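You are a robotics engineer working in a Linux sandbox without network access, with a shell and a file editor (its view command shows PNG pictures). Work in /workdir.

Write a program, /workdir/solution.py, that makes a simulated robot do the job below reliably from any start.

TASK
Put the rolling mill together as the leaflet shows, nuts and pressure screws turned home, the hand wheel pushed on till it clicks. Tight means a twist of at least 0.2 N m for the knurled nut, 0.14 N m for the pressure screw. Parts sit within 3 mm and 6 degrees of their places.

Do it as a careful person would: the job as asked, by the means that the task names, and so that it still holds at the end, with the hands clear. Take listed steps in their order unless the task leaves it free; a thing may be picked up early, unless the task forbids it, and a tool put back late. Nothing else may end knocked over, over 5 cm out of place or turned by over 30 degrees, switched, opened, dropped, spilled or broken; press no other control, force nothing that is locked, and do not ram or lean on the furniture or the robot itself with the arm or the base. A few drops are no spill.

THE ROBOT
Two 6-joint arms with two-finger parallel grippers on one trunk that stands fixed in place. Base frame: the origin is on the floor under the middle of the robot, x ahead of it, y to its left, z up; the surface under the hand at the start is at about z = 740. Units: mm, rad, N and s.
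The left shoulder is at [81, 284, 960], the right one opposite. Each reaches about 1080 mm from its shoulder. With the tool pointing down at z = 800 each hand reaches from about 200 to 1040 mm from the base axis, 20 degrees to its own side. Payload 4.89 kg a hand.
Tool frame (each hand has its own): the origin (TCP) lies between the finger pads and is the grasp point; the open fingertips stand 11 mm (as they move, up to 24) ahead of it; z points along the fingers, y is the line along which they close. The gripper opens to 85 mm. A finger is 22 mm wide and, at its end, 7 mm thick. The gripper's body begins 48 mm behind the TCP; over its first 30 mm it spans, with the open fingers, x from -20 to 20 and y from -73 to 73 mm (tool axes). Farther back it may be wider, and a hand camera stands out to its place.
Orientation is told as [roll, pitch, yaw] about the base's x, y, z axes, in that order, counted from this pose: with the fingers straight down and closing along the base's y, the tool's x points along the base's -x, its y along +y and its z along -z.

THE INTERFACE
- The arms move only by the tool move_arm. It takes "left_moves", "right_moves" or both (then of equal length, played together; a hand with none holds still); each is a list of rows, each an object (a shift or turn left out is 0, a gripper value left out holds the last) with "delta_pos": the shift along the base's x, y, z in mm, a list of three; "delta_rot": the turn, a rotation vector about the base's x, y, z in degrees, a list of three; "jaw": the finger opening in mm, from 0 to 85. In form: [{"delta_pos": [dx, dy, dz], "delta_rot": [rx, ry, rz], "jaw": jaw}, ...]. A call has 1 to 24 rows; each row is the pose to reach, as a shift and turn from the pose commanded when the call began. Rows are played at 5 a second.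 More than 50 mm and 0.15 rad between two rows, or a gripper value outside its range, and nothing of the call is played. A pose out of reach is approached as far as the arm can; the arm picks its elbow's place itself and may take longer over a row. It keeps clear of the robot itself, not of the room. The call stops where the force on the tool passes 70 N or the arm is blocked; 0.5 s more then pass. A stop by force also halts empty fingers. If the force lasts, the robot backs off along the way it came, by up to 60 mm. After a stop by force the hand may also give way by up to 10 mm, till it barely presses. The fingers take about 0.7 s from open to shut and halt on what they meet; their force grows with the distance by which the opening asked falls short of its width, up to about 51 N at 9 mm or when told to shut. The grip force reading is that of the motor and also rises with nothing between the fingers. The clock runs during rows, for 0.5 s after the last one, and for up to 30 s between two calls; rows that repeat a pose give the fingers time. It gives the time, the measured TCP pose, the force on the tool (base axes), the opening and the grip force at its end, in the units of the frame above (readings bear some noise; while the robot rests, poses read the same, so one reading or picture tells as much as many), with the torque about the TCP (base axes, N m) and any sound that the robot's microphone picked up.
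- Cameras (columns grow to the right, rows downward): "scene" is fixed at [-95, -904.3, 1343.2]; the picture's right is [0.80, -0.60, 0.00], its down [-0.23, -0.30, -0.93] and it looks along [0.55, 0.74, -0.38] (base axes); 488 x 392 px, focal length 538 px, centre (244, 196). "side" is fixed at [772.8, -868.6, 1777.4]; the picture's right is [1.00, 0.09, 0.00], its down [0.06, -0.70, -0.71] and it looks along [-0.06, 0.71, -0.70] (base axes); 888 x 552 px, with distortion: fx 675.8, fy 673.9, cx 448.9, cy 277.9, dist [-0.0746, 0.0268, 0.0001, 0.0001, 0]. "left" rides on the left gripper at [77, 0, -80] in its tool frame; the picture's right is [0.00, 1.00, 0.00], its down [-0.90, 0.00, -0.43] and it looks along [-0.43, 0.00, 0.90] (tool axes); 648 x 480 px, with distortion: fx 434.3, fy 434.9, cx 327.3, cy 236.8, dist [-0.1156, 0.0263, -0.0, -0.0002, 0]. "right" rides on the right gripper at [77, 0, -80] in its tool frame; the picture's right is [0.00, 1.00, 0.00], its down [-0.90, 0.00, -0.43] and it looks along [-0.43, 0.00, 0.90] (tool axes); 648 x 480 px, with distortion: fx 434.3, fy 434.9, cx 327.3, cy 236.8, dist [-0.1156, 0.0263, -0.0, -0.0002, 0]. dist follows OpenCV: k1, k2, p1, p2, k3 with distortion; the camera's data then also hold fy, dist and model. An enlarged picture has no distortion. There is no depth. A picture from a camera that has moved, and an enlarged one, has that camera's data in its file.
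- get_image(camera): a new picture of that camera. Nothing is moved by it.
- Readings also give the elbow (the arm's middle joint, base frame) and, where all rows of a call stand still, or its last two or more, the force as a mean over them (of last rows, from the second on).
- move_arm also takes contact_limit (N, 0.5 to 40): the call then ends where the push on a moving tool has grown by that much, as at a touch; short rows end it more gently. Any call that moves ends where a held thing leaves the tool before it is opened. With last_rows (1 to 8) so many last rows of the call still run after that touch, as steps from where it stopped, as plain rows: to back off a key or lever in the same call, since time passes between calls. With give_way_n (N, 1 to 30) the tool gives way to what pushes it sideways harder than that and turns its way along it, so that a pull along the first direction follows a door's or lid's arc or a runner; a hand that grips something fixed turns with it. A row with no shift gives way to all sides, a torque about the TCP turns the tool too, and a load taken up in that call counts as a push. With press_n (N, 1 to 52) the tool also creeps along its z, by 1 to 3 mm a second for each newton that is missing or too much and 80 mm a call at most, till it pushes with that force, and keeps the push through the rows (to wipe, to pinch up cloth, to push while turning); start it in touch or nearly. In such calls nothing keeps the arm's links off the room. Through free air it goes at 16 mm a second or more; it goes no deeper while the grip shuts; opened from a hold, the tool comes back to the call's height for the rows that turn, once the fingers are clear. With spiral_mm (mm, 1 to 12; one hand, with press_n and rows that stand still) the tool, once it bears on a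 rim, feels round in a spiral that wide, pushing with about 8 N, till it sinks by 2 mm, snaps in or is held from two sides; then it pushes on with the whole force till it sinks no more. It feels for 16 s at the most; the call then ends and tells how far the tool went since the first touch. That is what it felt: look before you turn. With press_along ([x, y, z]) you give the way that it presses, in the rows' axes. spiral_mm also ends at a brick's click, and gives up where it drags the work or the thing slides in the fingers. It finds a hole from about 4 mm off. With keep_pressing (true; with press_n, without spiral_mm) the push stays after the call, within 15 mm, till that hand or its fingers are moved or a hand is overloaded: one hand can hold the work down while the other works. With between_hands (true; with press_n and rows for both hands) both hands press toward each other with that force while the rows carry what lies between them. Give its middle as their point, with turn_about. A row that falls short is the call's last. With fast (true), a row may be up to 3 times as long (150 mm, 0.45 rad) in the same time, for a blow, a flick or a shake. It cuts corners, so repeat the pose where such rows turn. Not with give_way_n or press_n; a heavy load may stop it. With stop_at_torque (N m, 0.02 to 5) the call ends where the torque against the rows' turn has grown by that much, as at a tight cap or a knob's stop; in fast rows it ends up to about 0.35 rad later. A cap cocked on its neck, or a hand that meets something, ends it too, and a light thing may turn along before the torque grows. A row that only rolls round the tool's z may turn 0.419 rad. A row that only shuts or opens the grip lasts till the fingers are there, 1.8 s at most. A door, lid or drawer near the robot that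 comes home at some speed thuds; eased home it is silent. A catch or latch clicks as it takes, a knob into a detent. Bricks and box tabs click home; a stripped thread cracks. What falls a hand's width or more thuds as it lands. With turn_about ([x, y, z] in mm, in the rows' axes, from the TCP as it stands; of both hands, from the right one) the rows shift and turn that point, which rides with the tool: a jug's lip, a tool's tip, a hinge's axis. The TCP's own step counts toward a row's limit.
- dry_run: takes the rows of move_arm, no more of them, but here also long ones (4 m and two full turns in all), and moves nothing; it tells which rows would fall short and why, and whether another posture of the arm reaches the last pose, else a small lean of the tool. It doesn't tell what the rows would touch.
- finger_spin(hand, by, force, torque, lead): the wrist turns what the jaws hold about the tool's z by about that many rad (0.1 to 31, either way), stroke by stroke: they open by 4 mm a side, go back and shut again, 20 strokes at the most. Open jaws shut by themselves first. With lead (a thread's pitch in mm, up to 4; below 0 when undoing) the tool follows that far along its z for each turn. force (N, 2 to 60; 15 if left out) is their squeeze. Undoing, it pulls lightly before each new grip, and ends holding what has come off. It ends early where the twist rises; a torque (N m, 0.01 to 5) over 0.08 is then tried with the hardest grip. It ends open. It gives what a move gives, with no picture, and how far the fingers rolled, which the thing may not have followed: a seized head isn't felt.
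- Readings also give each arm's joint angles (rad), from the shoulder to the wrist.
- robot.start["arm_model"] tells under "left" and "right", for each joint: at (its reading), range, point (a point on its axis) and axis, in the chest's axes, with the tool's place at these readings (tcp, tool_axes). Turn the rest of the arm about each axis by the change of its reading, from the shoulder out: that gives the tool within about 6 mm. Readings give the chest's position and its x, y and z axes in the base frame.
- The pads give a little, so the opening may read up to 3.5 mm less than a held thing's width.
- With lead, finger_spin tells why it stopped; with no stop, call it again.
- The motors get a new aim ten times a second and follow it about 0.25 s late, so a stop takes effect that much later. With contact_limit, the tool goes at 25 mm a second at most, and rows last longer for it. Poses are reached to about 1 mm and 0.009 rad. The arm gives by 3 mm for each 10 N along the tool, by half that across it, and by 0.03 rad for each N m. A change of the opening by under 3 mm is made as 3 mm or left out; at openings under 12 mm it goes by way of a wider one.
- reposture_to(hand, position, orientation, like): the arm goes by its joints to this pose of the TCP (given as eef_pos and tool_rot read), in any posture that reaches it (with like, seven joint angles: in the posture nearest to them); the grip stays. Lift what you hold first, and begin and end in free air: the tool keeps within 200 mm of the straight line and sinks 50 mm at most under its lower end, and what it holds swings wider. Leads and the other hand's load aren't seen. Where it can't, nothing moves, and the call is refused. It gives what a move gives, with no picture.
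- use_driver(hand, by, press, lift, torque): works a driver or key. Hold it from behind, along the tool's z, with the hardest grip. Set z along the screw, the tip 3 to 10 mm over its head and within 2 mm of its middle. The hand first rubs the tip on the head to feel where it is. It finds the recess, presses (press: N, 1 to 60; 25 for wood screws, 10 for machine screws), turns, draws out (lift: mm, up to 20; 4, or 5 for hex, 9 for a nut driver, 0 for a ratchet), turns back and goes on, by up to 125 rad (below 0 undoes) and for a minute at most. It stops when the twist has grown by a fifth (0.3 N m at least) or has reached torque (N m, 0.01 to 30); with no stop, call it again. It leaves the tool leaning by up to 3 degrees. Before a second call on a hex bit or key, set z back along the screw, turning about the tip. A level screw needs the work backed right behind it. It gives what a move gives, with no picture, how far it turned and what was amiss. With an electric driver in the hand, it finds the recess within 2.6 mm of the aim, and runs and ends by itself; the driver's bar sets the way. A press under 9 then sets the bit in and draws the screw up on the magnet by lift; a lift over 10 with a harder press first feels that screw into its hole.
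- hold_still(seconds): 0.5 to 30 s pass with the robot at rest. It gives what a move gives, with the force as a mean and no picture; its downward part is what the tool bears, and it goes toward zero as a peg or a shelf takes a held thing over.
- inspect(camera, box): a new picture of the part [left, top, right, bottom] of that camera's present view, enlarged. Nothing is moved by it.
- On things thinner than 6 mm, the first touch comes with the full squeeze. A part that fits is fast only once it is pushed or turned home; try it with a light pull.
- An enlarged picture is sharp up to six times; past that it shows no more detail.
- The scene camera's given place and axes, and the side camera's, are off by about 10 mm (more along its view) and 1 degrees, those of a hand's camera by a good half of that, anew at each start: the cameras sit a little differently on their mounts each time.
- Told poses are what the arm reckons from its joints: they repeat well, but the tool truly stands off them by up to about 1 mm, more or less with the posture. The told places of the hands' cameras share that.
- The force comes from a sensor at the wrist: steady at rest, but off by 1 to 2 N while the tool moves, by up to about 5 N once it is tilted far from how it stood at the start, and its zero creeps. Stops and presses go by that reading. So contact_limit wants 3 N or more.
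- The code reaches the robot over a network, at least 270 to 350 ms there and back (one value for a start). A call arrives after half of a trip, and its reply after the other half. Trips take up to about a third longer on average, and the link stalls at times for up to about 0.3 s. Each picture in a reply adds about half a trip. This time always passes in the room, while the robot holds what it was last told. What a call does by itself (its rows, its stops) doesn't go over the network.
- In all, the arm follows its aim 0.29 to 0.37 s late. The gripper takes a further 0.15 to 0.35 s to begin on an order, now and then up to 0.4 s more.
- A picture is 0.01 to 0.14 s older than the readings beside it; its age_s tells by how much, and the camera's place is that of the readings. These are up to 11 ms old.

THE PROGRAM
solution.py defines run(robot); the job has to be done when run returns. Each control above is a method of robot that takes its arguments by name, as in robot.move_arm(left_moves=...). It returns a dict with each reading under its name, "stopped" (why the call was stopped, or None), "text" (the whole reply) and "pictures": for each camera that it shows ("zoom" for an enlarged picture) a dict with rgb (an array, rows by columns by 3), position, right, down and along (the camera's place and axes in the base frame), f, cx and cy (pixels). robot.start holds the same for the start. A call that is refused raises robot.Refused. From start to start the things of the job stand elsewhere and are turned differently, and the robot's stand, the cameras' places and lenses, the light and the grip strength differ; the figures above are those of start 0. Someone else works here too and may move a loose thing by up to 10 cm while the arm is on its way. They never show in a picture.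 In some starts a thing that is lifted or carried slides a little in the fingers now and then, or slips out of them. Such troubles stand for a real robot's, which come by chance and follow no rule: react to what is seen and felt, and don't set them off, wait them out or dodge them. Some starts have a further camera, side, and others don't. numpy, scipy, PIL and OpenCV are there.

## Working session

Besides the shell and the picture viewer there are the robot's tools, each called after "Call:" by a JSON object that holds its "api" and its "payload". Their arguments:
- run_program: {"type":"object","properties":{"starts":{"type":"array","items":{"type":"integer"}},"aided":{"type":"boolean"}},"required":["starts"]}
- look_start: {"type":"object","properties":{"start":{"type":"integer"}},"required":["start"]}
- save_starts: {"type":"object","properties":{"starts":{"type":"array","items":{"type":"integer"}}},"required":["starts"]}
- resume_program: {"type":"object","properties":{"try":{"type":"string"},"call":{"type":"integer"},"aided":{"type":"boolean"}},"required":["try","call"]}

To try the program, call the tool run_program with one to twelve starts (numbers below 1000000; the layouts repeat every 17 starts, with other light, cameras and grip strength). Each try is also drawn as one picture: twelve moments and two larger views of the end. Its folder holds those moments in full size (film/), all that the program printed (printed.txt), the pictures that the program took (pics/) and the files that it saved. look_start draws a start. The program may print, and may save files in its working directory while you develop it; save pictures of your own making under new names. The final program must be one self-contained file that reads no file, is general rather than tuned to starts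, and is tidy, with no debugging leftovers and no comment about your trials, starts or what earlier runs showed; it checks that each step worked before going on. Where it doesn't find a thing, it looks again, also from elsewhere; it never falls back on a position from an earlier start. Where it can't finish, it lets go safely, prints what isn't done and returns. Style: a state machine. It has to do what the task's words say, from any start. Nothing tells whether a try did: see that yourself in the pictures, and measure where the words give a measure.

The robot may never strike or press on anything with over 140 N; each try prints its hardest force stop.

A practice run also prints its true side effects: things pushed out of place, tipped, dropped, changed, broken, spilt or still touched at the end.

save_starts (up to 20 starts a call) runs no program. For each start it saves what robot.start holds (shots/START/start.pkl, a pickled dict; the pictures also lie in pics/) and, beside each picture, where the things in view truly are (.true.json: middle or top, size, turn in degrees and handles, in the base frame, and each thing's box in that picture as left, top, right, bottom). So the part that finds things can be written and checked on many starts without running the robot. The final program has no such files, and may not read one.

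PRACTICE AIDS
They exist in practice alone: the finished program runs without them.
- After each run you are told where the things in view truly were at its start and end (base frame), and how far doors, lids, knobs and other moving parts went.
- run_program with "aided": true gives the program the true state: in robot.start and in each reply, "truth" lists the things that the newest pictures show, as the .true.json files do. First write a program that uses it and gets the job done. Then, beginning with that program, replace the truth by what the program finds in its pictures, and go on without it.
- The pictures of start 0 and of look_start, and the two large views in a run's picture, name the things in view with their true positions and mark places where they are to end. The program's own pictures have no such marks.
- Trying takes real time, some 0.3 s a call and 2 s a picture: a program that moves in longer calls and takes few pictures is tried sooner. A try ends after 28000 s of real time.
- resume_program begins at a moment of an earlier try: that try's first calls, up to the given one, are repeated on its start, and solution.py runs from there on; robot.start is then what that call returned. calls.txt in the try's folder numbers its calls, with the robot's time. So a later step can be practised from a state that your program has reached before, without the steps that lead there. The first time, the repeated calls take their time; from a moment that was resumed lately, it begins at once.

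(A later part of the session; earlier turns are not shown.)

Call:
{"api": "run_program", "payload": {"starts": [413,414,415,416,417,418,419,420,421,422,423,424]}}

```text
start 413: the program ran to its end; ended at 1887 s after 399 calls; force stops 0; side effects: none; picture: runs/053_start413/film.png
truly, at the start (base frame, mm): saddle bearing middle [303.0, 191.0, 750.0], turned -82.0 degrees; saddle bearing middle [340.0, 340.0, 750.0], turned -88.0 degrees; double bearing middle [367.0, 29.0, 760.0], turned 125.0 degrees; double bearing middle [650.0, 76.0, 760.0], turned 12.0 degrees; arch bearing middle [632.0, 184.0, 756.0], turned -124.0 degrees; arch bearing middle [403.0, 234.0, 756.0], turned -99.0 degrees; long roller middle [507.0, -240.0, 768.0], turned 0.0 degrees; short roller middle [593.0, -224.0, 768.0], turned -180.0 degrees; bridge plate middle [698.0, 370.0, 746.0], turned 141.0 degrees; bridge plate middle [477.0, 432.0, 746.0], turned 82.0 degrees; feed table middle [396.0, -76.0, 756.0], turned -169.0 degrees; feed table middle [420.0, -161.0, 756.0], turned -55.0 degrees; gear guard middle [460.0, 310.0, 799.0], turned 13.0 degrees; knurled nut middle [344.0, 86.0, 747.0], turned 175.0 degrees; knurled nut middle [288.0, 18.0, 747.0], turned 15.0 degrees; knurled nut middle [485.0, 207.0, 747.0], turned -36.0 degrees
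truly, at the end (base frame, mm): saddle bearing middle [500.0, 102.0, 792.0], turned -90.0 degrees; saddle bearing middle [500.0, -2.0, 792.0], turned -90.0 degrees; double bearing middle [500.0, -2.0, 822.0], turned 90.0 degrees; double bearing middle [500.0, 102.0, 822.0], turned 90.0 degrees; arch bearing middle [500.0, -2.0, 859.0], turned -90.0 degrees; arch bearing middle [500.0, 102.0, 859.0], turned -90.0 degrees; long roller middle [500.0, 46.0, 802.0], turned 0.0 degrees; short roller middle [501.0, 61.0, 843.0], turned -180.0 degrees; bridge plate middle [499.0, -2.0, 883.0], turned 90.0 degrees; bridge plate middle [500.0, 101.0, 883.0], turned 90.0 degrees; feed table middle [438.0, 50.0, 812.0], turned -90.0 degrees; feed table middle [562.0, 50.0, 812.0], turned -90.0 degrees; gear guard middle [500.0, 135.0, 813.0], turned -90.0 degrees; knurled nut middle [465.0, 102.0, 896.0], turned -176.0 degrees; knurled nut middle [535.0, -2.0, 896.0], turned 21.0 degrees; knurled nut middle [535.0, 102.0, 896.0], turned -19.0 degrees
Setback: the saddle bearing is not seen where it was
The rolling mill is put together.

start 414: the program ran to its end; ended at 1957 s after 449 calls; force stops 0; side effects: none; picture: runs/053_start414/film.png
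truly, at the start (base frame, mm): saddle bearing middle [423.0, 144.0, 750.0], turned -71.0 degrees; saddle bearing middle [442.0, 275.0, 750.0], turned -54.0 degrees; double bearing middle [534.0, 258.0, 760.0], turned 148.0 degrees; double bearing middle [462.0, 427.0, 760.0], turned 146.0 degrees; arch bearing middle [735.0, 133.0, 756.0], turned -74.0 degrees; arch bearing middle [613.0, 203.0, 756.0], turned -84.0 degrees; long roller middle [607.0, -239.0, 768.0], turned 0.0 degrees; short roller middle [693.0, -224.0, 768.0], turned -180.0 degrees; bridge plate middle [712.0, 434.0, 746.0], turned -154.0 degrees; bridge plate middle [601.0, 457.0, 746.0], turned -61.0 degrees; feed table middle [460.0, -121.0, 756.0], turned -89.0 degrees; feed table middle [439.0, -254.0, 756.0], turned 87.0 degrees; gear guard middle [598.0, 331.0, 799.0], turned -76.0 degrees; knurled nut middle [501.0, 41.0, 747.0], turned 97.0 degrees; knurled nut middle [510.0, -244.0, 747.0], turned 58.0 degrees; knurled nut middle [385.0, 212.0, 747.0], turned 131.0 degrees
truly, at the end (base frame, mm): saddle bearing middle [600.0, -2.0, 792.0], turned -91.0 degrees; saddle bearing middle [600.0, 102.0, 792.0], turned -90.0 degrees; double bearing middle [600.0, 103.0, 822.0], turned 90.0 degrees; double bearing middle [600.0, -2.0, 822.0], turned 90.0 degrees; arch bearing middle [600.0, 102.0, 859.0], turned 90.0 degrees; arch bearing middle [600.0, -2.0, 859.0], turned -91.0 degrees; long roller middle [600.0, 46.0, 802.0], turned 0.0 degrees; short roller middle [600.0, 61.0, 843.0], turned 180.0 degrees; bridge plate middle [600.0, 102.0, 883.0], turned -90.0 degrees; bridge plate middle [599.0, -2.0, 883.0], turned -90.0 degrees; feed table middle [662.0, 50.0, 812.0], turned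 -90.0 degrees; feed table middle [538.0, 50.0, 812.0], turned 90.0 degrees; gear guard middle [600.0, 136.0, 813.0], turned -90.0 degrees; knurled nut middle [565.0, -2.0, 896.0], turned 81.0 degrees; knurled nut middle [635.0, -2.0, 896.0], turned 93.0 degrees; knurled nut middle [635.0, 102.0, 896.0], turned 134.0 degrees
Setback: the fingers missed the saddle bearing
The rolling mill is put together.

start 415: the program ran to its end; ended at 2003 s after 487 calls; force stops 0; side effects: none; picture: runs/053_start415/film.png
truly, at the start (base frame, mm): saddle bearing middle [575.0, 225.0, 750.0], turned -75.0 degrees; saddle bearing middle [566.0, 352.0, 750.0], turned -92.0 degrees; double bearing middle [697.0, 312.0, 760.0], turned 148.0 degrees; double bearing middle [992.0, 391.0, 760.0], turned -40.0 degrees; arch bearing middle [782.0, 260.0, 756.0], turned -122.0 degrees; arch bearing middle [777.0, 366.0, 756.0], turned -86.0 degrees; long roller middle [757.0, -190.0, 768.0], turned 0.0 degrees; short roller middle [843.0, -174.0, 768.0], turned -180.0 degrees; bridge plate middle [607.0, 413.0, 746.0], turned 84.0 degrees; bridge plate middle [782.0, 575.0, 746.0], turned 125.0 degrees; feed table middle [747.0, -45.0, 756.0], turned 172.0 degrees; feed table middle [998.0, -240.0, 756.0], turned 180.0 degrees; gear guard middle [701.0, 431.0, 799.0], turned 88.0 degrees; knurled nut middle [568.0, 127.0, 747.0], turned 151.0 degrees; knurled nut middle [624.0, -162.0, 747.0], turned -102.0 degrees; knurled nut middle [899.0, 2.0, 747.0], turned -160.0 degrees
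truly, at the end (base frame, mm): saddle bearing middle [750.0, 48.0, 792.0], turned -90.0 degrees; saddle bearing middle [750.0, 152.0, 792.0], turned -90.0 degrees; double bearing middle [750.0, 152.0, 822.0], turned 90.0 degrees; double bearing middle [750.0, 47.0, 822.0], turned -90.0 degrees; arch bearing middle [750.0, 48.0, 859.0], turned -90.0 degrees; arch bearing middle [750.0, 152.0, 859.0], turned -90.0 degrees; long roller middle [750.0, 96.0, 802.0], turned 0.0 degrees; short roller middle [751.0, 110.0, 843.0], turned -180.0 degrees; bridge plate middle [750.0, 151.0, 883.0], turned 90.0 degrees; bridge plate middle [750.0, 48.0, 883.0], turned -90.0 degrees; feed table middle [812.0, 100.0, 812.0], turned 90.0 degrees; feed table middle [688.0, 100.0, 812.0], turned -90.0 degrees; gear guard middle [750.0, 186.0, 813.0], turned -90.0 degrees; knurled nut middle [785.0, 48.0, 896.0], turned 156.0 degrees; knurled nut middle [715.0, 152.0, 896.0], turned -92.0 degrees; knurled nut middle [715.0, 48.0, 896.0], turned -124.0 degrees
Setback: the left arm was stopped on its way: stopped in row 8 (left hand): the held thing left the tool; the commanded pose is now the measured one
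The rolling mill is put together.

start 416: the program ran to its end; ended at 2696 s after 695 calls; force stops 0; side effects: none; picture: runs/053_start416/film.png
truly, at the start (base frame, mm): saddle bearing middle [604.0, 257.0, 750.0], turned -75.0 degrees; saddle bearing middle [681.0, 257.0, 750.0], turned -111.0 degrees; double bearing middle [634.0, 175.0, 760.0], turned 26.0 degrees; double bearing middle [624.0, 482.0, 760.0], turned 75.0 degrees; arch bearing middle [825.0, 241.0, 756.0], turned -118.0 degrees; arch bearing middle [842.0, 322.0, 756.0], turned -91.0 degrees; long roller middle [807.0, -240.0, 768.0], turned 0.0 degrees; short roller middle [893.0, -224.0, 768.0], turned -180.0 degrees; bridge plate middle [756.0, 385.0, 746.0], turned -102.0 degrees; bridge plate middle [774.0, 498.0, 746.0], turned -29.0 degrees; feed table middle [933.0, -92.0, 756.0], turned -152.0 degrees; feed table middle [640.0, -192.0, 756.0], turned 122.0 degrees; gear guard middle [894.0, 418.0, 799.0], turned 143.0 degrees; knurled nut middle [772.0, 310.0, 747.0], turned 145.0 degrees; knurled nut middle [847.0, -66.0, 747.0], turned -109.0 degrees; knurled nut middle [922.0, 53.0, 747.0], turned 25.0 degrees
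truly, at the end (base frame, mm): saddle bearing middle [800.0, -2.0, 792.0], turned -90.0 degrees; saddle bearing middle [800.0, 102.0, 792.0], turned -90.0 degrees; double bearing middle [800.0, 102.0, 822.0], turned 90.0 degrees; double bearing middle [800.0, -2.0, 822.0], turned -90.0 degrees; arch bearing middle [800.0, -2.0, 859.0], turned -90.0 degrees; arch bearing middle [800.0, 102.0, 859.0], turned -90.0 degrees; long roller middle [800.0, 45.0, 802.0], turned 0.0 degrees; short roller middle [801.0, 60.0, 843.0], turned -180.0 degrees; bridge plate middle [800.0, 102.0, 883.0], turned -90.0 degrees; bridge plate middle [799.0, -2.0, 883.0], turned -90.0 degrees; feed table middle [862.0, 50.0, 812.0], turned -90.0 degrees; feed table middle [646.0, -214.0, 758.0], turned 131.0 degrees; gear guard middle [894.0, 418.0, 799.0], turned 143.0 degrees; knurled nut middle [835.0, 102.0, 896.0], turned 134.0 degrees; knurled nut middle [765.0, 102.0, 896.0], turned 148.0 degrees; knurled nut middle [765.0, -2.0, 896.0], turned 94.0 degrees
Setback: the left arm was stopped on its way: stopped in row 1 (left hand): the held thing left the tool; the commanded pose is now the measured one
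Not done: feed table, gear guard, hand wheel

start 417: the program ran to its end; ended at 2058 s after 497 calls; force stops 0; side effects: none; picture: runs/053_start417/film.png
truly, at the start (base frame, mm): saddle bearing middle [655.0, 222.0, 750.0], turned -124.0 degrees; saddle bearing middle [677.0, 363.0, 750.0], turned -93.0 degrees; double bearing middle [998.0, 101.0, 760.0], turned 22.0 degrees; double bearing middle [639.0, 579.0, 760.0], turned -20.0 degrees; arch bearing middle [869.0, 246.0, 756.0], turned -90.0 degrees; arch bearing middle [757.0, 385.0, 756.0], turned -91.0 degrees; long roller middle [857.0, -190.0, 768.0], turned 0.0 degrees; short roller middle [943.0, -174.0, 768.0], turned -180.0 degrees; bridge plate middle [953.0, 493.0, 746.0], turned 84.0 degrees; bridge plate middle [804.0, 553.0, 746.0], turned 121.0 degrees; feed table middle [733.0, 147.0, 756.0], turned 85.0 degrees; feed table middle [733.0, -113.0, 756.0], turned -116.0 degrees; gear guard middle [669.0, 476.0, 799.0], turned -39.0 degrees; knurled nut middle [823.0, 348.0, 747.0], turned 39.0 degrees; knurled nut middle [875.0, 316.0, 747.0], turned 109.0 degrees; knurled nut middle [719.0, 257.0, 747.0], turned -18.0 degrees
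truly, at the end (base frame, mm): saddle bearing middle [850.0, 48.0, 792.0], turned -90.0 degrees; saddle bearing middle [850.0, 152.0, 792.0], turned -90.0 degrees; double bearing middle [850.0, 152.0, 822.0], turned -90.0 degrees; double bearing middle [850.0, 48.0, 822.0], turned -90.0 degrees; arch bearing middle [850.0, 48.0, 859.0], turned 90.0 degrees; arch bearing middle [850.0, 152.0, 859.0], turned -90.0 degrees; long roller middle [851.0, 96.0, 802.0], turned 0.0 degrees; short roller middle [850.0, 111.0, 843.0], turned 0.0 degrees; bridge plate middle [850.0, 151.0, 883.0], turned 90.0 degrees; bridge plate middle [849.0, 48.0, 883.0], turned -90.0 degrees; feed table middle [788.0, 100.0, 812.0], turned 89.0 degrees; feed table middle [912.0, 100.0, 812.0], turned -90.0 degrees; gear guard middle [850.0, 185.0, 813.0], turned -90.0 degrees; knurled nut middle [885.0, 152.0, 896.0], turned 25.0 degrees; knurled nut middle [885.0, 48.0, 896.0], turned 116.0 degrees; knurled nut middle [815.0, 152.0, 896.0], turned -28.0 degrees
Setback: the double bearing is not seen where it was
The rolling mill is put together.

start 418: the program ran to its end; ended at 1964 s after 436 calls; force stops 0; side effects: none; picture: runs/053_start418/film.png
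truly, at the start (base frame, mm): saddle bearing middle [390.0, 236.0, 750.0], turned -62.0 degrees; saddle bearing middle [496.0, 387.0, 750.0], turned -101.0 degrees; double bearing middle [613.0, -38.0, 760.0], turned 31.0 degrees; double bearing middle [577.0, 543.0, 760.0], turned -19.0 degrees; arch bearing middle [522.0, 266.0, 756.0], turned -72.0 degrees; arch bearing middle [546.0, 325.0, 756.0], turned -68.0 degrees; long roller middle [557.0, -190.0, 768.0], turned 0.0 degrees; short roller middle [643.0, -174.0, 768.0], turned -180.0 degrees; bridge plate middle [501.0, 587.0, 746.0], turned 160.0 degrees; bridge plate middle [386.0, 505.0, 746.0], turned -122.0 degrees; feed table middle [526.0, -43.0, 756.0], turned -146.0 degrees; feed table middle [397.0, -121.0, 756.0], turned -31.0 degrees; gear guard middle [401.0, 389.0, 799.0], turned 49.0 degrees; knurled nut middle [368.0, 86.0, 747.0], turned 26.0 degrees; knurled nut middle [416.0, 122.0, 747.0], turned 77.0 degrees; knurled nut middle [331.0, 307.0, 747.0], turned 179.0 degrees
truly, at the end (base frame, mm): saddle bearing middle [550.0, 152.0, 792.0], turned -90.0 degrees; saddle bearing middle [550.0, 48.0, 792.0], turned 90.0 degrees; double bearing middle [550.0, 152.0, 822.0], turned -90.0 degrees; double bearing middle [550.0, 48.0, 822.0], turned -90.0 degrees; arch bearing middle [550.0, 48.0, 859.0], turned -90.0 degrees; arch bearing middle [550.0, 152.0, 859.0], turned -90.0 degrees; long roller middle [550.0, 96.0, 802.0], turned 0.0 degrees; short roller middle [551.0, 111.0, 843.0], turned 180.0 degrees; bridge plate middle [549.0, 48.0, 883.0], turned 90.0 degrees; bridge plate middle [550.0, 151.0, 883.0], turned -90.0 degrees; feed table middle [488.0, 100.0, 812.0], turned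 91.0 degrees; feed table middle [612.0, 100.0, 812.0], turned 90.0 degrees; gear guard middle [550.0, 185.0, 813.0], turned -89.0 degrees; knurled nut middle [515.0, 48.0, 896.0], turned 36.0 degrees; knurled nut middle [515.0, 152.0, 896.0], turned 87.0 degrees; knurled nut middle [585.0, 152.0, 896.0], turned 169.0 degrees
Setback: the knurled nut did not come up
The rolling mill is put together.

start 419: the program ran to its end; ended at 2097 s after 508 calls; force stops 0; side effects: none; picture: runs/053_start419/film.png
truly, at the start (base frame, mm): saddle bearing middle [696.0, 192.0, 750.0], turned -75.0 degrees; saddle bearing middle [592.0, 314.0, 750.0], turned -86.0 degrees; double bearing middle [611.0, 48.0, 760.0], turned -148.0 degrees; double bearing middle [730.0, -86.0, 760.0], turned 161.0 degrees; arch bearing middle [816.0, 222.0, 756.0], turned -95.0 degrees; arch bearing middle [837.0, 335.0, 756.0], turned -63.0 degrees; long roller middle [807.0, -239.0, 768.0], turned 0.0 degrees; short roller middle [893.0, -224.0, 768.0], turned -180.0 degrees; bridge plate middle [686.0, 420.0, 746.0], turned -23.0 degrees; bridge plate middle [799.0, 437.0, 746.0], turned 141.0 degrees; feed table middle [722.0, -469.0, 756.0], turned 148.0 degrees; feed table middle [655.0, -153.0, 756.0], turned 72.0 degrees; gear guard middle [729.0, 286.0, 799.0], turned -60.0 degrees; knurled nut middle [607.0, 392.0, 747.0], turned -44.0 degrees; knurled nut middle [644.0, -249.0, 747.0], turned 97.0 degrees; knurled nut middle [926.0, 75.0, 747.0], turned -33.0 degrees
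truly, at the end (base frame, mm): saddle bearing middle [800.0, -2.0, 792.0], turned -90.0 degrees; saddle bearing middle [800.0, 103.0, 792.0], turned -90.0 degrees; double bearing middle [800.0, 102.0, 822.0], turned -90.0 degrees; double bearing middle [800.0, -2.0, 822.0], turned 90.0 degrees; arch bearing middle [800.0, 102.0, 859.0], turned -90.0 degrees; arch bearing middle [800.0, -2.0, 859.0], turned -90.0 degrees; long roller middle [800.0, 47.0, 802.0], turned 0.0 degrees; short roller middle [800.0, 61.0, 843.0], turned -180.0 degrees; bridge plate middle [800.0, 102.0, 883.0], turned -90.0 degrees; bridge plate middle [799.0, -2.0, 883.0], turned 90.0 degrees; feed table middle [862.0, 50.0, 812.0], turned 90.0 degrees; feed table middle [738.0, 50.0, 812.0], turned 90.0 degrees; gear guard middle [800.0, 135.0, 813.0], turned -90.0 degrees; knurled nut middle [765.0, 102.0, 896.0], turned -85.0 degrees; knurled nut middle [835.0, -2.0, 896.0], turned -109.0 degrees; knurled nut middle [765.0, -2.0, 896.0], turned 96.0 degrees
Setback: the left arm was stopped on its way: stopped in row 6 (left hand): the held thing left the tool; the commanded pose is now the measured one
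Setback: the feed table is not seen where it was
The rolling mill is put together.

start 420: the program ran to its end; ended at 2822 s after 881 calls; force stops 0; side effects: none; picture: runs/053_start420/film.png
truly, at the start (base frame, mm): saddle bearing middle [425.0, 221.0, 750.0], turned -122.0 degrees; saddle bearing middle [437.0, 316.0, 750.0], turned -65.0 degrees; double bearing middle [750.0, 194.0, 760.0], turned -55.0 degrees; double bearing middle [797.0, 368.0, 760.0], turned -99.0 degrees; arch bearing middle [519.0, 191.0, 756.0], turned -83.0 degrees; arch bearing middle [542.0, 276.0, 756.0], turned -120.0 degrees; long roller middle [607.0, -240.0, 768.0], turned 0.0 degrees; short roller middle [693.0, -224.0, 768.0], turned -180.0 degrees; bridge plate middle [601.0, 500.0, 746.0], turned 170.0 degrees; bridge plate middle [501.0, 411.0, 746.0], turned -112.0 degrees; feed table middle [447.0, -42.0, 756.0], turned 110.0 degrees; feed table middle [436.0, -438.0, 756.0], turned -153.0 degrees; gear guard middle [653.0, 261.0, 799.0], turned -172.0 degrees; knurled nut middle [720.0, 88.0, 747.0], turned 27.0 degrees; knurled nut middle [406.0, 115.0, 747.0], turned -24.0 degrees; knurled nut middle [498.0, -151.0, 747.0], turned 116.0 degrees
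truly, at the end (base frame, mm): saddle bearing middle [600.0, -3.0, 792.0], turned -90.0 degrees; saddle bearing middle [600.0, 102.0, 792.0], turned -90.0 degrees; double bearing middle [600.0, -2.0, 822.0], turned -90.0 degrees; double bearing middle [600.0, 102.0, 822.0], turned -90.0 degrees; arch bearing middle [600.0, -2.0, 859.0], turned -90.0 degrees; arch bearing middle [600.0, 102.0, 859.0], turned -90.0 degrees; long roller middle [600.0, 45.0, 802.0], turned 0.0 degrees; short roller middle [601.0, 60.0, 843.0], turned -180.0 degrees; bridge plate middle [600.0, -2.0, 883.0], turned 91.0 degrees; bridge plate middle [600.0, 102.0, 883.0], turned 91.0 degrees; feed table middle [447.0, -42.0, 756.0], turned 110.0 degrees; feed table middle [436.0, -438.0, 756.0], turned -153.0 degrees; gear guard middle [680.0, 304.0, 771.0], turned 180.0 degrees; knurled nut middle [635.0, 102.0, 896.0], turned -13.0 degrees; knurled nut middle [635.0, -2.0, 896.0], turned 2.0 degrees; knurled nut middle [565.0, -2.0, 896.0], turned 137.0 degrees
Setback: the left arm was stopped on its way: stopped in row 4 (left hand): the held thing left the tool; the commanded pose is now the measured one
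Setback: the bridge plate did not come up
Setback: the left arm was stopped on its way: stopped in row 4 (left hand): the held thing left the tool; the commanded pose is now the measured one
Setback: the fingers met something over the pressure screw
Setback: the fingers met something over the pressure screw
Setback: the fingers met something over the pressure screw
Setback: the left arm was stopped on its way: stopped in row 1 (left hand): the held thing left the tool; the commanded pose is now the measured one
Setback: the gear guard is not seen where it was
Setback: the pressure screw is not in its seat
Not done: pressure screw, feed table, feed table, gear guard, hand wheel

start 421: the program ran to its end; ended at 1946 s after 450 calls; force stops 0; side effects: none; picture: runs/053_start421/film.png
truly, at the start (base frame, mm): saddle bearing middle [561.0, 260.0, 750.0], turned -62.0 degrees; saddle bearing middle [627.0, 397.0, 750.0], turned -110.0 degrees; double bearing middle [713.0, 434.0, 760.0], turned -8.0 degrees; double bearing middle [819.0, 441.0, 760.0], turned -107.0 degrees; arch bearing middle [874.0, 240.0, 756.0], turned -109.0 degrees; arch bearing middle [735.0, 321.0, 756.0], turned -87.0 degrees; long roller middle [757.0, -189.0, 768.0], turned 0.0 degrees; short roller middle [843.0, -174.0, 768.0], turned -180.0 degrees; bridge plate middle [570.0, 107.0, 746.0], turned -89.0 degrees; bridge plate middle [687.0, 540.0, 746.0], turned -46.0 degrees; feed table middle [591.0, -10.0, 756.0], turned -66.0 degrees; feed table middle [631.0, -109.0, 756.0], turned 41.0 degrees; gear guard middle [627.0, 338.0, 799.0], turned 81.0 degrees; knurled nut middle [654.0, 142.0, 747.0], turned 96.0 degrees; knurled nut middle [863.0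, -21.0, 747.0], turned 73.0 degrees; knurled nut middle [882.0, 116.0, 747.0], turned 51.0 degrees
truly, at the end (base frame, mm): saddle bearing middle [750.0, 152.0, 792.0], turned -90.0 degrees; saddle bearing middle [750.0, 48.0, 792.0], turned -90.0 degrees; double bearing middle [750.0, 152.0, 822.0], turned -90.0 degrees; double bearing middle [750.0, 48.0, 822.0], turned -90.0 degrees; arch bearing middle [750.0, 152.0, 859.0], turned -90.0 degrees; arch bearing middle [750.0, 48.0, 859.0], turned -89.0 degrees; long roller middle [750.0, 97.0, 802.0], turned 0.0 degrees; short roller middle [751.0, 111.0, 843.0], turned 180.0 degrees; bridge plate middle [750.0, 152.0, 883.0], turned -90.0 degrees; bridge plate middle [749.0, 48.0, 883.0], turned -90.0 degrees; feed table middle [812.0, 100.0, 812.0], turned -90.0 degrees; feed table middle [688.0, 100.0, 812.0], turned 90.0 degrees; gear guard middle [750.0, 186.0, 813.0], turned -90.0 degrees; knurled nut middle [715.0, 48.0, 896.0], turned 77.0 degrees; knurled nut middle [715.0, 152.0, 896.0], turned 70.0 degrees; knurled nut middle [785.0, 152.0, 896.0], turned 11.0 degrees
Setback: the fingers missed the double bearing
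The rolling mill is put together.

start 422: the program ran to its end; ended at 1850 s after 432 calls; force stops 0; side effects: none; picture: runs/053_start422/film.png
truly, at the start (base frame, mm): saddle bearing middle [366.0, 273.0, 750.0], turned -93.0 degrees; saddle bearing middle [432.0, 260.0, 750.0], turned -125.0 degrees; double bearing middle [571.0, 416.0, 760.0], turned -62.0 degrees; double bearing middle [669.0, 444.0, 760.0], turned -109.0 degrees; arch bearing middle [643.0, 248.0, 756.0], turned -105.0 degrees; arch bearing middle [564.0, 349.0, 756.0], turned -102.0 degrees; long roller middle [557.0, -189.0, 768.0], turned 0.0 degrees; short roller middle [643.0, -174.0, 768.0], turned -180.0 degrees; bridge plate middle [414.0, 131.0, 746.0], turned 13.0 degrees; bridge plate middle [418.0, 481.0, 746.0], turned 80.0 degrees; feed table middle [583.0, -40.0, 756.0], turned 179.0 degrees; feed table middle [340.0, 153.0, 756.0], turned 29.0 degrees; gear guard middle [521.0, 515.0, 799.0], turned 26.0 degrees; knurled nut middle [426.0, 29.0, 747.0], turned 13.0 degrees; knurled nut middle [665.0, 123.0, 747.0], turned -57.0 degrees; knurled nut middle [337.0, 56.0, 747.0], turned -22.0 degrees
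truly, at the end (base frame, mm): saddle bearing middle [550.0, 48.0, 792.0], turned -90.0 degrees; saddle bearing middle [550.0, 152.0, 792.0], turned -90.0 degrees; double bearing middle [550.0, 48.0, 822.0], turned -90.0 degrees; double bearing middle [550.0, 152.0, 822.0], turned -90.0 degrees; arch bearing middle [550.0, 48.0, 859.0], turned -90.0 degrees; arch bearing middle [550.0, 152.0, 859.0], turned -90.0 degrees; long roller middle [550.0, 97.0, 802.0], turned 0.0 degrees; short roller middle [551.0, 110.0, 843.0], turned -180.0 degrees; bridge plate middle [550.0, 48.0, 883.0], turned 90.0 degrees; bridge plate middle [550.0, 152.0, 883.0], turned 90.0 degrees; feed table middle [488.0, 100.0, 812.0], turned 90.0 degrees; feed table middle [612.0, 100.0, 812.0], turned 90.0 degrees; gear guard middle [550.0, 185.0, 813.0], turned -90.0 degrees; knurled nut middle [585.0, 48.0, 896.0], turned 28.0 degrees; knurled nut middle [515.0, 48.0, 896.0], turned 67.0 degrees; knurled nut middle [585.0, 152.0, 896.0], turned -5.0 degrees
Setback: the double bearing did not come up
The rolling mill is put together.

start 423: the program ran to its end; ended at 1998 s after 443 calls; force stops 0; side effects: none; picture: runs/053_start423/film.png
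truly, at the start (base frame, mm): saddle bearing middle [601.0, 249.0, 750.0], turned -86.0 degrees; saddle bearing middle [593.0, 340.0, 750.0], turned -67.0 degrees; double bearing middle [676.0, 422.0, 760.0], turned 75.0 degrees; double bearing middle [589.0, -7.0, 760.0], turned 73.0 degrees; arch bearing middle [772.0, 246.0, 756.0], turned -103.0 degrees; arch bearing middle [743.0, 370.0, 756.0], turned -94.0 degrees; long roller middle [757.0, -189.0, 768.0], turned 0.0 degrees; short roller middle [843.0, -174.0, 768.0], turned -180.0 degrees; bridge plate middle [591.0, 505.0, 746.0], turned -155.0 degrees; bridge plate middle [777.0, 563.0, 746.0], turned -17.0 degrees; feed table middle [574.0, 113.0, 756.0], turned -80.0 degrees; feed table middle [558.0, -134.0, 756.0], turned 9.0 degrees; gear guard middle [935.0, 478.0, 799.0], turned -121.0 degrees; knurled nut middle [822.0, -51.0, 747.0], turned -57.0 degrees; knurled nut middle [670.0, -188.0, 747.0], turned 35.0 degrees; knurled nut middle [746.0, 317.0, 747.0], turned 69.0 degrees
truly, at the end (base frame, mm): saddle bearing middle [750.0, 48.0, 792.0], turned -90.0 degrees; saddle bearing middle [750.0, 152.0, 792.0], turned -90.0 degrees; double bearing middle [750.0, 152.0, 822.0], turned 90.0 degrees; double bearing middle [750.0, 48.0, 822.0], turned 90.0 degrees; arch bearing middle [750.0, 48.0, 859.0], turned 90.0 degrees; arch bearing middle [750.0, 152.0, 859.0], turned -90.0 degrees; long roller middle [750.0, 97.0, 802.0], turned 0.0 degrees; short roller middle [750.0, 110.0, 843.0], turned -180.0 degrees; bridge plate middle [750.0, 152.0, 883.0], turned -90.0 degrees; bridge plate middle [749.0, 48.0, 883.0], turned -90.0 degrees; feed table middle [812.0, 100.0, 812.0], turned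 -90.0 degrees; feed table middle [688.0, 100.0, 812.0], turned 91.0 degrees; gear guard middle [750.0, 185.0, 813.0], turned -89.0 degrees; knurled nut middle [715.0, 48.0, 896.0], turned -92.0 degrees; knurled nut middle [785.0, 48.0, 896.0], turned 40.0 degrees; knurled nut middle [785.0, 152.0, 896.0], turned 56.0 degrees
The rolling mill is put together.

start 424: the program ran to its end; ended at 2151 s after 475 calls; force stops 0; side effects: none; picture: runs/053_start424/film.png
truly, at the start (base frame, mm): saddle bearing middle [598.0, 332.0, 750.0], turned -111.0 degrees; saddle bearing middle [646.0, 458.0, 750.0], turned -85.0 degrees; double bearing middle [938.0, 209.0, 760.0], turned 142.0 degrees; double bearing middle [623.0, 154.0, 760.0], turned -88.0 degrees; arch bearing middle [831.0, 346.0, 756.0], turned -68.0 degrees; arch bearing middle [919.0, 302.0, 756.0], turned -91.0 degrees; long roller middle [807.0, -140.0, 768.0], turned 0.0 degrees; short roller middle [893.0, -124.0, 768.0], turned -180.0 degrees; bridge plate middle [738.0, 375.0, 746.0], turned 104.0 degrees; bridge plate middle [744.0, 535.0, 746.0], turned 133.0 degrees; feed table middle [931.0, 36.0, 756.0], turned -46.0 degrees; feed table middle [614.0, -5.0, 756.0], turned 131.0 degrees; gear guard middle [984.0, 575.0, 799.0], turned 112.0 degrees; knurled nut middle [608.0, 533.0, 747.0], turned 169.0 degrees; knurled nut middle [696.0, -78.0, 747.0], turned 63.0 degrees; knurled nut middle [738.0, 307.0, 747.0], turned -71.0 degrees
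truly, at the end (base frame, mm): saddle bearing middle [800.0, 98.0, 792.0], turned -90.0 degrees; saddle bearing middle [800.0, 202.0, 792.0], turned -90.0 degrees; double bearing middle [800.0, 98.0, 822.0], turned 90.0 degrees; double bearing middle [800.0, 202.0, 822.0], turned -90.0 degrees; arch bearing middle [800.0, 202.0, 859.0], turned -90.0 degrees; arch bearing middle [800.0, 98.0, 859.0], turned -90.0 degrees; long roller middle [800.0, 146.0, 802.0], turned 180.0 degrees; short roller middle [800.0, 160.0, 843.0], turned 0.0 degrees; bridge plate middle [800.0, 98.0, 883.0], turned 90.0 degrees; bridge plate middle [800.0, 201.0, 883.0], turned 90.0 degrees; feed table middle [738.0, 150.0, 812.0], turned -90.0 degrees; feed table middle [862.0, 150.0, 812.0], turned 90.0 degrees; gear guard middle [800.0, 236.0, 813.0], turned -90.0 degrees; knurled nut middle [765.0, 98.0, 896.0], turned 136.0 degrees; knurled nut middle [765.0, 202.0, 896.0], turned 77.0 degrees; knurled nut middle [835.0, 202.0, 896.0], turned -84.0 degrees
The rolling mill is put together.
```

```bash
cd /workdir; ls runs/053_start416/pics | wc -l; ls runs/053_start416/pics | tail -3; cat view/_m.py; cat src/f_search.py
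```

```text
512
757_left.png
759_left.json
759_left.png
import sys,cv2,numpy as np
d=sys.argv[1]; ns=sys.argv[2].split(','); cols=int(sys.argv[3]) if len(sys.argv)>3 else 3
import glob
ims=[]
for n in ns:
    f=glob.glob(f'{d}/pics/{int(n):03d}_*.png')[0]
    im=cv2.imread(f); im=cv2.resize(im,(520,385),interpolation=cv2.INTER_AREA); cv2.putText(im,n,(4,20),0,.7,(0,255,255),2); ims.append(im)
while len(ims)%cols: ims.append(np.zeros_like(ims[0]))
cv2.imwrite('view/a.png',np.vstack([np.hstack(ims[i:i+cols]) for i in range(0,len(ims),cols)]))


# ---------------------------------------------------------------- finding things


def with_contents(holder):
    """A holder and what comes in it, as one shape."""
    prisms = [prism.placed(place) for kind, place in holder.contents for prism in kind.shape.prisms]
    return Shape([*holder.shape.prisms, *prisms], spacing=2.5)


LOOKS = {kind: with_contents(kind) if kind.contents else kind.shape for kind in [FRAME, LEAFLET, *HOLDERS, *PARTS]}


def best_shift(picture, shape, place, shifts, painted=None, blockers=None):
    """Of many shifts of a shape, the one with most of its edges (and its colour) in the picture: score and place."""
    into = inverse(picture.camera)
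    if blockers is None:
        index, normals = picture.facing_edges(shape, into @ place)
    else:
        index, _, normals = picture.outline(shape, into @ place, blockers)
    if len(index) < 12:
        return 0.0, place
    count = 90
    chosen = np.linspace(0, len(index) - 1, count).astype(int)
    bins = np.round(np.arctan2(*normals[chosen].T[::-1]) / np.pi * DIRECTIONS).astype(int) % DIRECTIONS
    points = apply(into @ place, np.vstack([shape.points[index[chosen]], shape.core[:30]])).astype(np.float32)
    x, y = picture.bent(*(points.T[:, None] + (into[:3, :3] @ shifts.T).astype(np.float32)[:, :, None]))
    rows, columns = picture.rgb.shape[:2]
    inside = (x > 0) & (x < columns - 1) & (y > 0) & (y < rows - 1)
    at = ((y + 0.5).astype(np.int32) * columns + (x + 0.5).astype(np.int32)) * inside
    scores = (picture.edge_maps.take(at[:, :count] + bins * rows * columns) * inside[:, :count]).mean(1)
    if painted is not None:
        scores *= (painted.take(at[:, count:]) * inside[:, count:]).mean(1)
    best = np.argmax(scores)
    return scores[best], shifted(place, shifts[best])


def grid(first, second, reach, stride):
    """Shifts within a disc in the plane of two directions."""
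    steps = np.arange(-(reach // stride), reach // stride + 1) * stride
    return np.array([a * first + b * second for a in steps for b in steps if np.hypot(a, b) <= reach])


def lying_poses(kind, rest):
    """A kind on one of its resting faces, turned in all ways that look different."""
    if kind.spin is not None and abs(rest[2, :3] @ kind.spin) > 0.99:
        return [rest]
    span = 360 / sum((rest @ twin @ inverse(rest))[2, 2] > 0.9999 for twin in kind.twins)
    count = int(span / min(12.0, 280 / LOOKS[kind].radius)) + 1
    return [pose(yaw=yaw) @ rest for yaw in np.linspace(0, span, count, endpoint=False)]


def guesses(picture, kind, rests, region, level, samples=500):
    """The likeliest places of a thing that lies at a level with its middle in a region of the picture, with scores."""
    shape = LOOKS[kind]
    rows, columns = np.nonzero(grown(region, 2))
    stride = max(2, int(np.sqrt(len(rows) / samples)) + 1)
    pixels = np.c_[columns, rows][(rows % stride == 0) & (columns % stride == 0)]
    painted = cv2.GaussianBlur(np.isin(picture.paints, kind.colours).astype(np.float32), (0, 0), 1.5)
    for rest in rests if len(pixels) else ():
        spots = picture.on_level(pixels, level + apply(rest, shape.centre)[2])
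        middle = np.median(spots, 0)
        places = [shifted(turned, middle - apply(turned, shape.centre)) for turned in lying_poses(kind, rest)]
        if min(picture.silhouette(shape, place).sum() for place in places[::len(places) // 3 + 1]) < 2.5 * region.sum():
            found = [best_shift(picture, shape, place, spots - middle, painted) for place in places]
            yield from sorted(found, key=lambda pair: -pair[0])[:3]


REACH_OF_SPOT = Shape([cylinder(75, 0, 30, count=16)], spacing=30)
FRAME_PLAY = (1.2, 1.2, 1.2, 0.12, 0.12, 0.2)
LYING = (5, 5, 0.6, 0.3, 0.3, 8)
UNSURE = (8, 8, 8, 1, 1, 5)
LEANING = (6, 6, 6, 8, 8, 8)


def settle(picture, shape, place, spread=LYING, reaches=(4, 3, 2, 1.2, 0.7), blockers=(), axes=np.eye(4)):
    """Fit the place of a thing to a picture. Returns it and the share of its edges that show there."""
    pivot = axes.copy()
    pivot[:3, 3] = apply(place, shape.centre)
    camera, local = inverse(picture.camera) @ pivot, inverse(pivot) @ place
    x, support, _ = fit_edges([(picture, shape, blockers)], lambda x: [camera @ twist(x) @ local], spread, reaches)
    return pivot @ twist(x) @ local, support[0]


# The score above which a thing is beyond doubt.
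CLEAR = 0.64


class Sighting:
    """Judges guesses at what a picture shows, given the things that are already accounted for."""

    def __init__(self, picture, level, things=(), backdrop=None):
        self.picture, self.level = picture, level
        self.backdrop = masked(picture, picture.blockers, 3) | (False if backdrop is None else backdrop)
        self.masks = {}
        for thing in things:
            self.account_for(thing)

    def account_for(self, thing):
        self.masks[thing] = self.picture.silhouette(thing.kind.shape, thing.place, 4)

    def explained(self, but=None):
        return np.any([self.backdrop, *(mask for thing, mask in self.masks.items() if thing is not but)], 0)

    def blockers(self, but=None):
        return [(thing.kind.shape, thing.place) for thing, mask in self.masks.items()
                if thing is not but and mask.any()]

    def colour_match(self, kind, place, but=None):
        """The share of a thing that should show at a place, and the share of that which has its colour."""
        points = apply(inverse(self.picture.camera) @ place, LOOKS[kind].core)
        shown = self.picture.shows(points, self.blockers(but))
        if not shown.any():
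            return 0.0, 0.0
        x, y = np.round(self.picture.pixels(points[shown])).astype(int).T
        return shown.mean(), np.isin(self.picture.paints[y, x], kind.colours).mean()

    def right_way_round(self, kind, place, but):
        """The place of a thing, or one of its rivals if the thing's own hue fills that outline clearly better."""
        shown, hues = ~self.explained(but), self.picture.tints[..., :2]
        covered = self.picture.silhouette(kind.shape, place) & shown
        if covered.sum() < 200:
            return place
        own = np.median(hues[covered], 0)
        votes = np.sign(hues @ own - 0.45 * own @ own) * shown
        best, most = place, votes[covered].sum()
        for turn in kind.rivals:
            count = votes[self.picture.silhouette(kind.shape, place @ turn)].sum()
            if count > most + 0.025 * covered.sum():
                best, most = place @ turn, count
        return best

    def along_spokes(self, place):
        """The place of a fallen wheel, turned so that its four spokes lie along its own x and z."""
        angles = np.radians(np.arange(0, 360, 3))
        pixels = self.picture.project(apply(place, 26 * np.c_[np.sin(angles), 0 * angles, np.cos(angles)]))
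        inside = self.picture.contains(pixels)
        red = self.picture.paints[tuple(np.round(pixels[inside]).astype(int).T[::-1])] == RED
        return place @ pose(pitch=np.degrees(np.angle(np.exp(4j * angles[inside][red]).sum())) / 4)

    def judge(self, kind, place, spread=LYING, but=None):
        """The thing fitted near a place, with a score from 0 to 1 for how well it explains the picture there."""
        place, support = settle(self.picture, LOOKS[kind], place, spread, blockers=self.blockers(but))
        if kind.hollow and spread is LYING:
            place = self.right_way_round(kind, place, but)
            place, support = settle(self.picture, LOOKS[kind], place, spread, blockers=self.blockers(but))
        if kind is WHEEL and abs(place[2, 1]) > 0.6:
            place = self.along_spokes(place)
        shown, match = self.colour_match(kind, place, but)
        covered = self.picture.silhouette(LOOKS[kind], place)
        ring = grown(covered, 6) & ~grown(covered, 3)
        spill = (np.isin(self.picture.paints, kind.colours) & ~self.explained(but))[ring].sum() / max(ring.sum(), 1)
        return Thing(kind, place, score=support * min(1.0, 1.1 * match) * (1 - 0.8 * spill) * min(1.0, 0.35 + shown))

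    def locate(self, kind, place, but=None):
        """The thing that best fits the picture within a few millimetres of a place."""
        starts = [place, best_shift(self.picture, kind.shape, place, grid(X, Y, 10, 1), None, self.blockers(but))[1]]
        if kind.stand is not None:
            starts += [place @ pose(x=x) for x in (3, -3)]
        if kind is SCREW:
            starts += [place @ pose(yaw=yaw) for yaw in (12, -12)]
        if place[2, 2] < 0.99:
            starts += [place @ turn for turn in kind.rivals]

        def merit(thing):
            edges = self.picture.facing_edges(kind.shape, inverse(self.picture.camera) @ thing.place)[0]
            return thing.score * len(edges) ** 0.15

        return max((self.judge(kind, start, but=but) for start in starts), key=merit)

    def is_free(self, thing):
        """Whether no known thing takes up its room, but for the holder that it comes in."""
        others = (other for other in self.masks if thing.kind not in dict(other.kind.contents))
        return not any(thing.overlaps(other) for other in others)

    def in_holders(self, kinds):
        """Things of these kinds that stand in the holders and are not accounted for."""
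        found = []
        for holder in list(self.masks):
            for kind, slot in holder.kind.contents:
                place = holder.place @ slot
                vacant = kind in kinds and self.is_free(Thing(kind, place))
                if vacant and (thing := self.locate(kind, place)).score > 0.4:
                    self.account_for(thing)
                    found.append(thing)
        return found

    def identify(self, kinds, patch, upright):
        """The thing that best explains a patch of the picture, or None."""
        rough = []
        for kind in kinds:
            painted = patch & np.isin(self.picture.paints, kind.colours)
            rests = kind.rests if kind.stand is None else [kind.stand, *kind.rests]
            if painted.sum() > 0.15 * patch.sum():
                found = guesses(self.picture, kind, rests[:1] if upright else rests, painted, self.level)
                rough += [(score, kind, place) for score, place in found]
        rough.sort(key=lambda entry: -entry[0])
        things = [self.judge(kind, place) for score, kind, place in rough[:8 if upright else 20]
                  if score > 0.6 * rough[0][0]]
        return max(things, key=lambda thing: thing.score, default=None)

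    def reconsider(self, thing, seen, kinds, upright=False):
        """A known thing as it is `seen` here, or in its stead what explains its patch clearly better."""
        if seen.score > CLEAR or thing.kind.stand is not None:
            return seen
        mask = self.masks.pop(thing)
        patch = grown(mask, 8) & (self.picture.paints != GREEN) & ~self.explained()
        other = self.identify([kind for kind in kinds if not kind.contents], patch, upright)
        better = other and other.score > max(seen.score + 0.08, thing.score, other.kind.sure) and self.is_free(other)
        self.masks[thing] = mask
        return other if better else seen

    def discover(self, kinds, upright):
        """Things of these kinds among what is not accounted for, and the spots that stay unexplained."""
        eye = self.picture.camera[:3, 3]
        least = 200 * (self.picture.focal[0] / max(eye[2] - self.level, 150)) ** 2 * 0.6
        found, spots = self.in_holders(kinds), []
        queue = patches((self.picture.paints != GREEN) & ~self.explained(), least)
        while queue:
            patch = queue.pop(0)
            thing = self.identify(kinds, patch, upright)
            if thing is None or thing.score < thing.kind.sure or not self.is_free(thing):
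                spots.append(self.picture.on_level(np.argwhere(patch).mean(0)[::-1], self.level + 10)[0])
                continue
            new = [Thing(kind, thing.place @ place, score=thing.score) for kind, place in thing.kind.contents]
            thing.loose = not new
            for one in [thing, *new]:
                self.account_for(one)
                found.append(one)
            queue += [rest for rest in patches(patch & ~self.explained(), least) if rest.sum() < 0.9 * patch.sum()]
        return found, spots


def patches(mask, least):
    """The connected parts of a mask that have at least so many pixels, the largest first."""
    count, labels, stats, _ = cv2.connectedComponentsWithStats(grown(grown(mask, -2), 2).astype(np.uint8))
    order = 1 + np.argsort(-stats[1:count, cv2.CC_STAT_AREA])
    return [labels == label for label in order if stats[label, cv2.CC_STAT_AREA] >= least]


def masked(picture, solids, margin):
    mask = np.zeros(picture.rgb.shape[:2], bool)
    for shape, place in solids:
        mask |= picture.silhouette(shape, place)
    return grown(mask, margin)


def fit_to_all(sightings, kind, place):
    """A thing in any pose, fitted to several pictures from a guess that suits the first."""
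    first, shape = sightings[0], kind.shape
    place = settle(first.picture, shape, place, LEANING, (7, 5, 3, 2), first.blockers())[0]
    depths = np.outer(np.arange(-30, 50), unit(first.picture.camera[:3, 3] - apply(place, shape.centre)))
    along_ray = [best_shift(other.picture, shape, place, depths) for other in sightings[1:]]
    place = max(along_ray, key=lambda pair: pair[0])[1]
    pivot = pose(*apply(place, shape.centre))
    sights = [(sighting.picture, shape, sighting.blockers()) for sighting in sightings]

    def changed(x):
        return pivot @ twist(x) @ inverse(pivot) @ place

    x, _, _ = fit_edges(sights, lambda x: [inverse(picture.camera) @ changed(x) for picture, *_ in sights],
                        LEANING, (4, 3, 2, 1.2, 0.8))
    scores = sorted(sighting.judge(kind, changed(x), FRAME_PLAY).score for sighting in sightings)
    return Thing(kind, changed(x), score=float(np.sqrt(scores[-1] * scores[-2])))


def find_leaning(sightings, kind, spot):
    """A part that lies near a spot on or against other things, from two or more pictures; or None."""
    found = []
    for index, first in enumerate(sightings[:2]):
        known = [mask for thing, mask in first.masks.items() if thing.kind in PARTS]
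        region = (first.picture.silhouette(REACH_OF_SPOT, pose(*spot)) & np.isin(first.picture.paints, kind.colours)
                  & ~np.any([first.backdrop, *known], 0))
        rough = guesses(first.picture, kind, kind.leanings, region, first.level + 5, 3000)
        for _, place in sorted(rough, key=lambda pair: -pair[0])[:20]:
            thing = fit_to_all(sightings[index:] + sightings[:index], kind, place)
            lowest = apply(thing.place, kind.shape.corners)[:, 2].min()
            if thing.score > kind.sure - 0.03 and lowest > first.level - 4 and first.is_free(thing):
                found.append(thing)
    return max(found, key=lambda thing: thing.score, default=None)


def blue_patch(pictures, level):
    """The middle of the largest blue patch in any of the pictures, or None."""
    found = [(patch.sum(), picture.on_level(np.argwhere(patch).mean(0)[::-1], level + 50)[0] - 50 * Z)
             for picture in pictures for patch in patches(picture.paints == BLUE, 2500)]
    return max(found, key=lambda pair: pair[0])[1] if found else None


def find_large(sighting, kind, places, shifts):
    """A thing that fills much of a picture, at one of some places after one of some shifts."""
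    painted = np.isin(sighting.picture.paints, kind.colours).astype(np.float32)
    found = [best_shift(sighting.picture, kind.shape, place, shifts, painted) for place in places]
    found.sort(key=lambda pair: -pair[0])
    return max((sighting.judge(kind, place, UNSURE) for _, place in found[:6]), key=lambda thing: thing.score)


def calibrate(hand, views, place):
    """Find how a hand's camera sits, from (picture, opening) views of the frame and of its own fingers.

    Returns the mount, the frame's place, and the share of the frame's edges that fit.
    """
    pictures = [picture for picture, _ in views]
    sightings = []
    for picture in pictures:
        near = best_shift(picture, FRAME.shape, place, grid(X, Y, 26, 2), blockers=())[1]
        sightings.append(inverse(picture.camera) @ settle(picture, FRAME.shape, near, UNSURE, (6, 5, 4, 3, 2, 1))[0])

    def standing(x):
        return moved(place, np.r_[x[:3], 0, 0, x[3]])

    def disagreement(x):
        gaps = [difference(picture.camera @ twist(x[4:]) @ seen, standing(x)) * (1, 1, 0.5, 4, 4, 4)
                for picture, seen in zip(pictures, sightings)]
        return np.concatenate([*gaps, x / (50, 50, 10, 20, 8, 8, 8, 1, 1, 1)])

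    x = least_squares(disagreement, np.zeros(10), loss="soft_l1").x
    place, rough = standing(x), hand.mount @ twist(x[4:])

    def mounted(x):
        lens = np.array([[1 + x[6], 0, x[7], 0], [0, 1 + x[6], x[8], 0], [0, 0, 1, 0], [0, 0, 0, 1]])
        return rough @ twist(x[:6]) @ lens

    pads = [np.diag([1, side, 1, 1.0]) @ pose(0, opening / 2, fingertip(opening))
            for _, opening in views for side in (1, -1)]
    sights = []
    for picture in pictures:
        picture.mount = rough
        bare = copy.copy(picture)
        bare.blockers = []
        sights = [*sights, (bare, PAD, ()), (bare, PAD, ())]
    sights += [(picture, FRAME.shape, ()) for picture in pictures]

    def places(x):
        back, errors = inverse(mounted(x[4:13])), x[13:].reshape(-1, 6)
        return [back @ pad for pad in pads] + [back @ inverse(picture.tool @ twist(error)) @ standing(x)
                                               for picture, error in zip(pictures, errors)]

    spread = [2, 2, 2, 0.5, 2, 2, 3, 0.4, 0.4, 0.4, 0.01, 0.004, 0.004] + [0.4, 0.4, 0.4, 0.05, 0.05, 0.05] * len(views)
    x, support, _ = fit_edges(sights, places, spread, (2.5, 2, 1.5, 1, 0.7, 0.5, 0.4))
    return mounted(x[4:13]), standing(x), np.median(support[len(pads):])
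```

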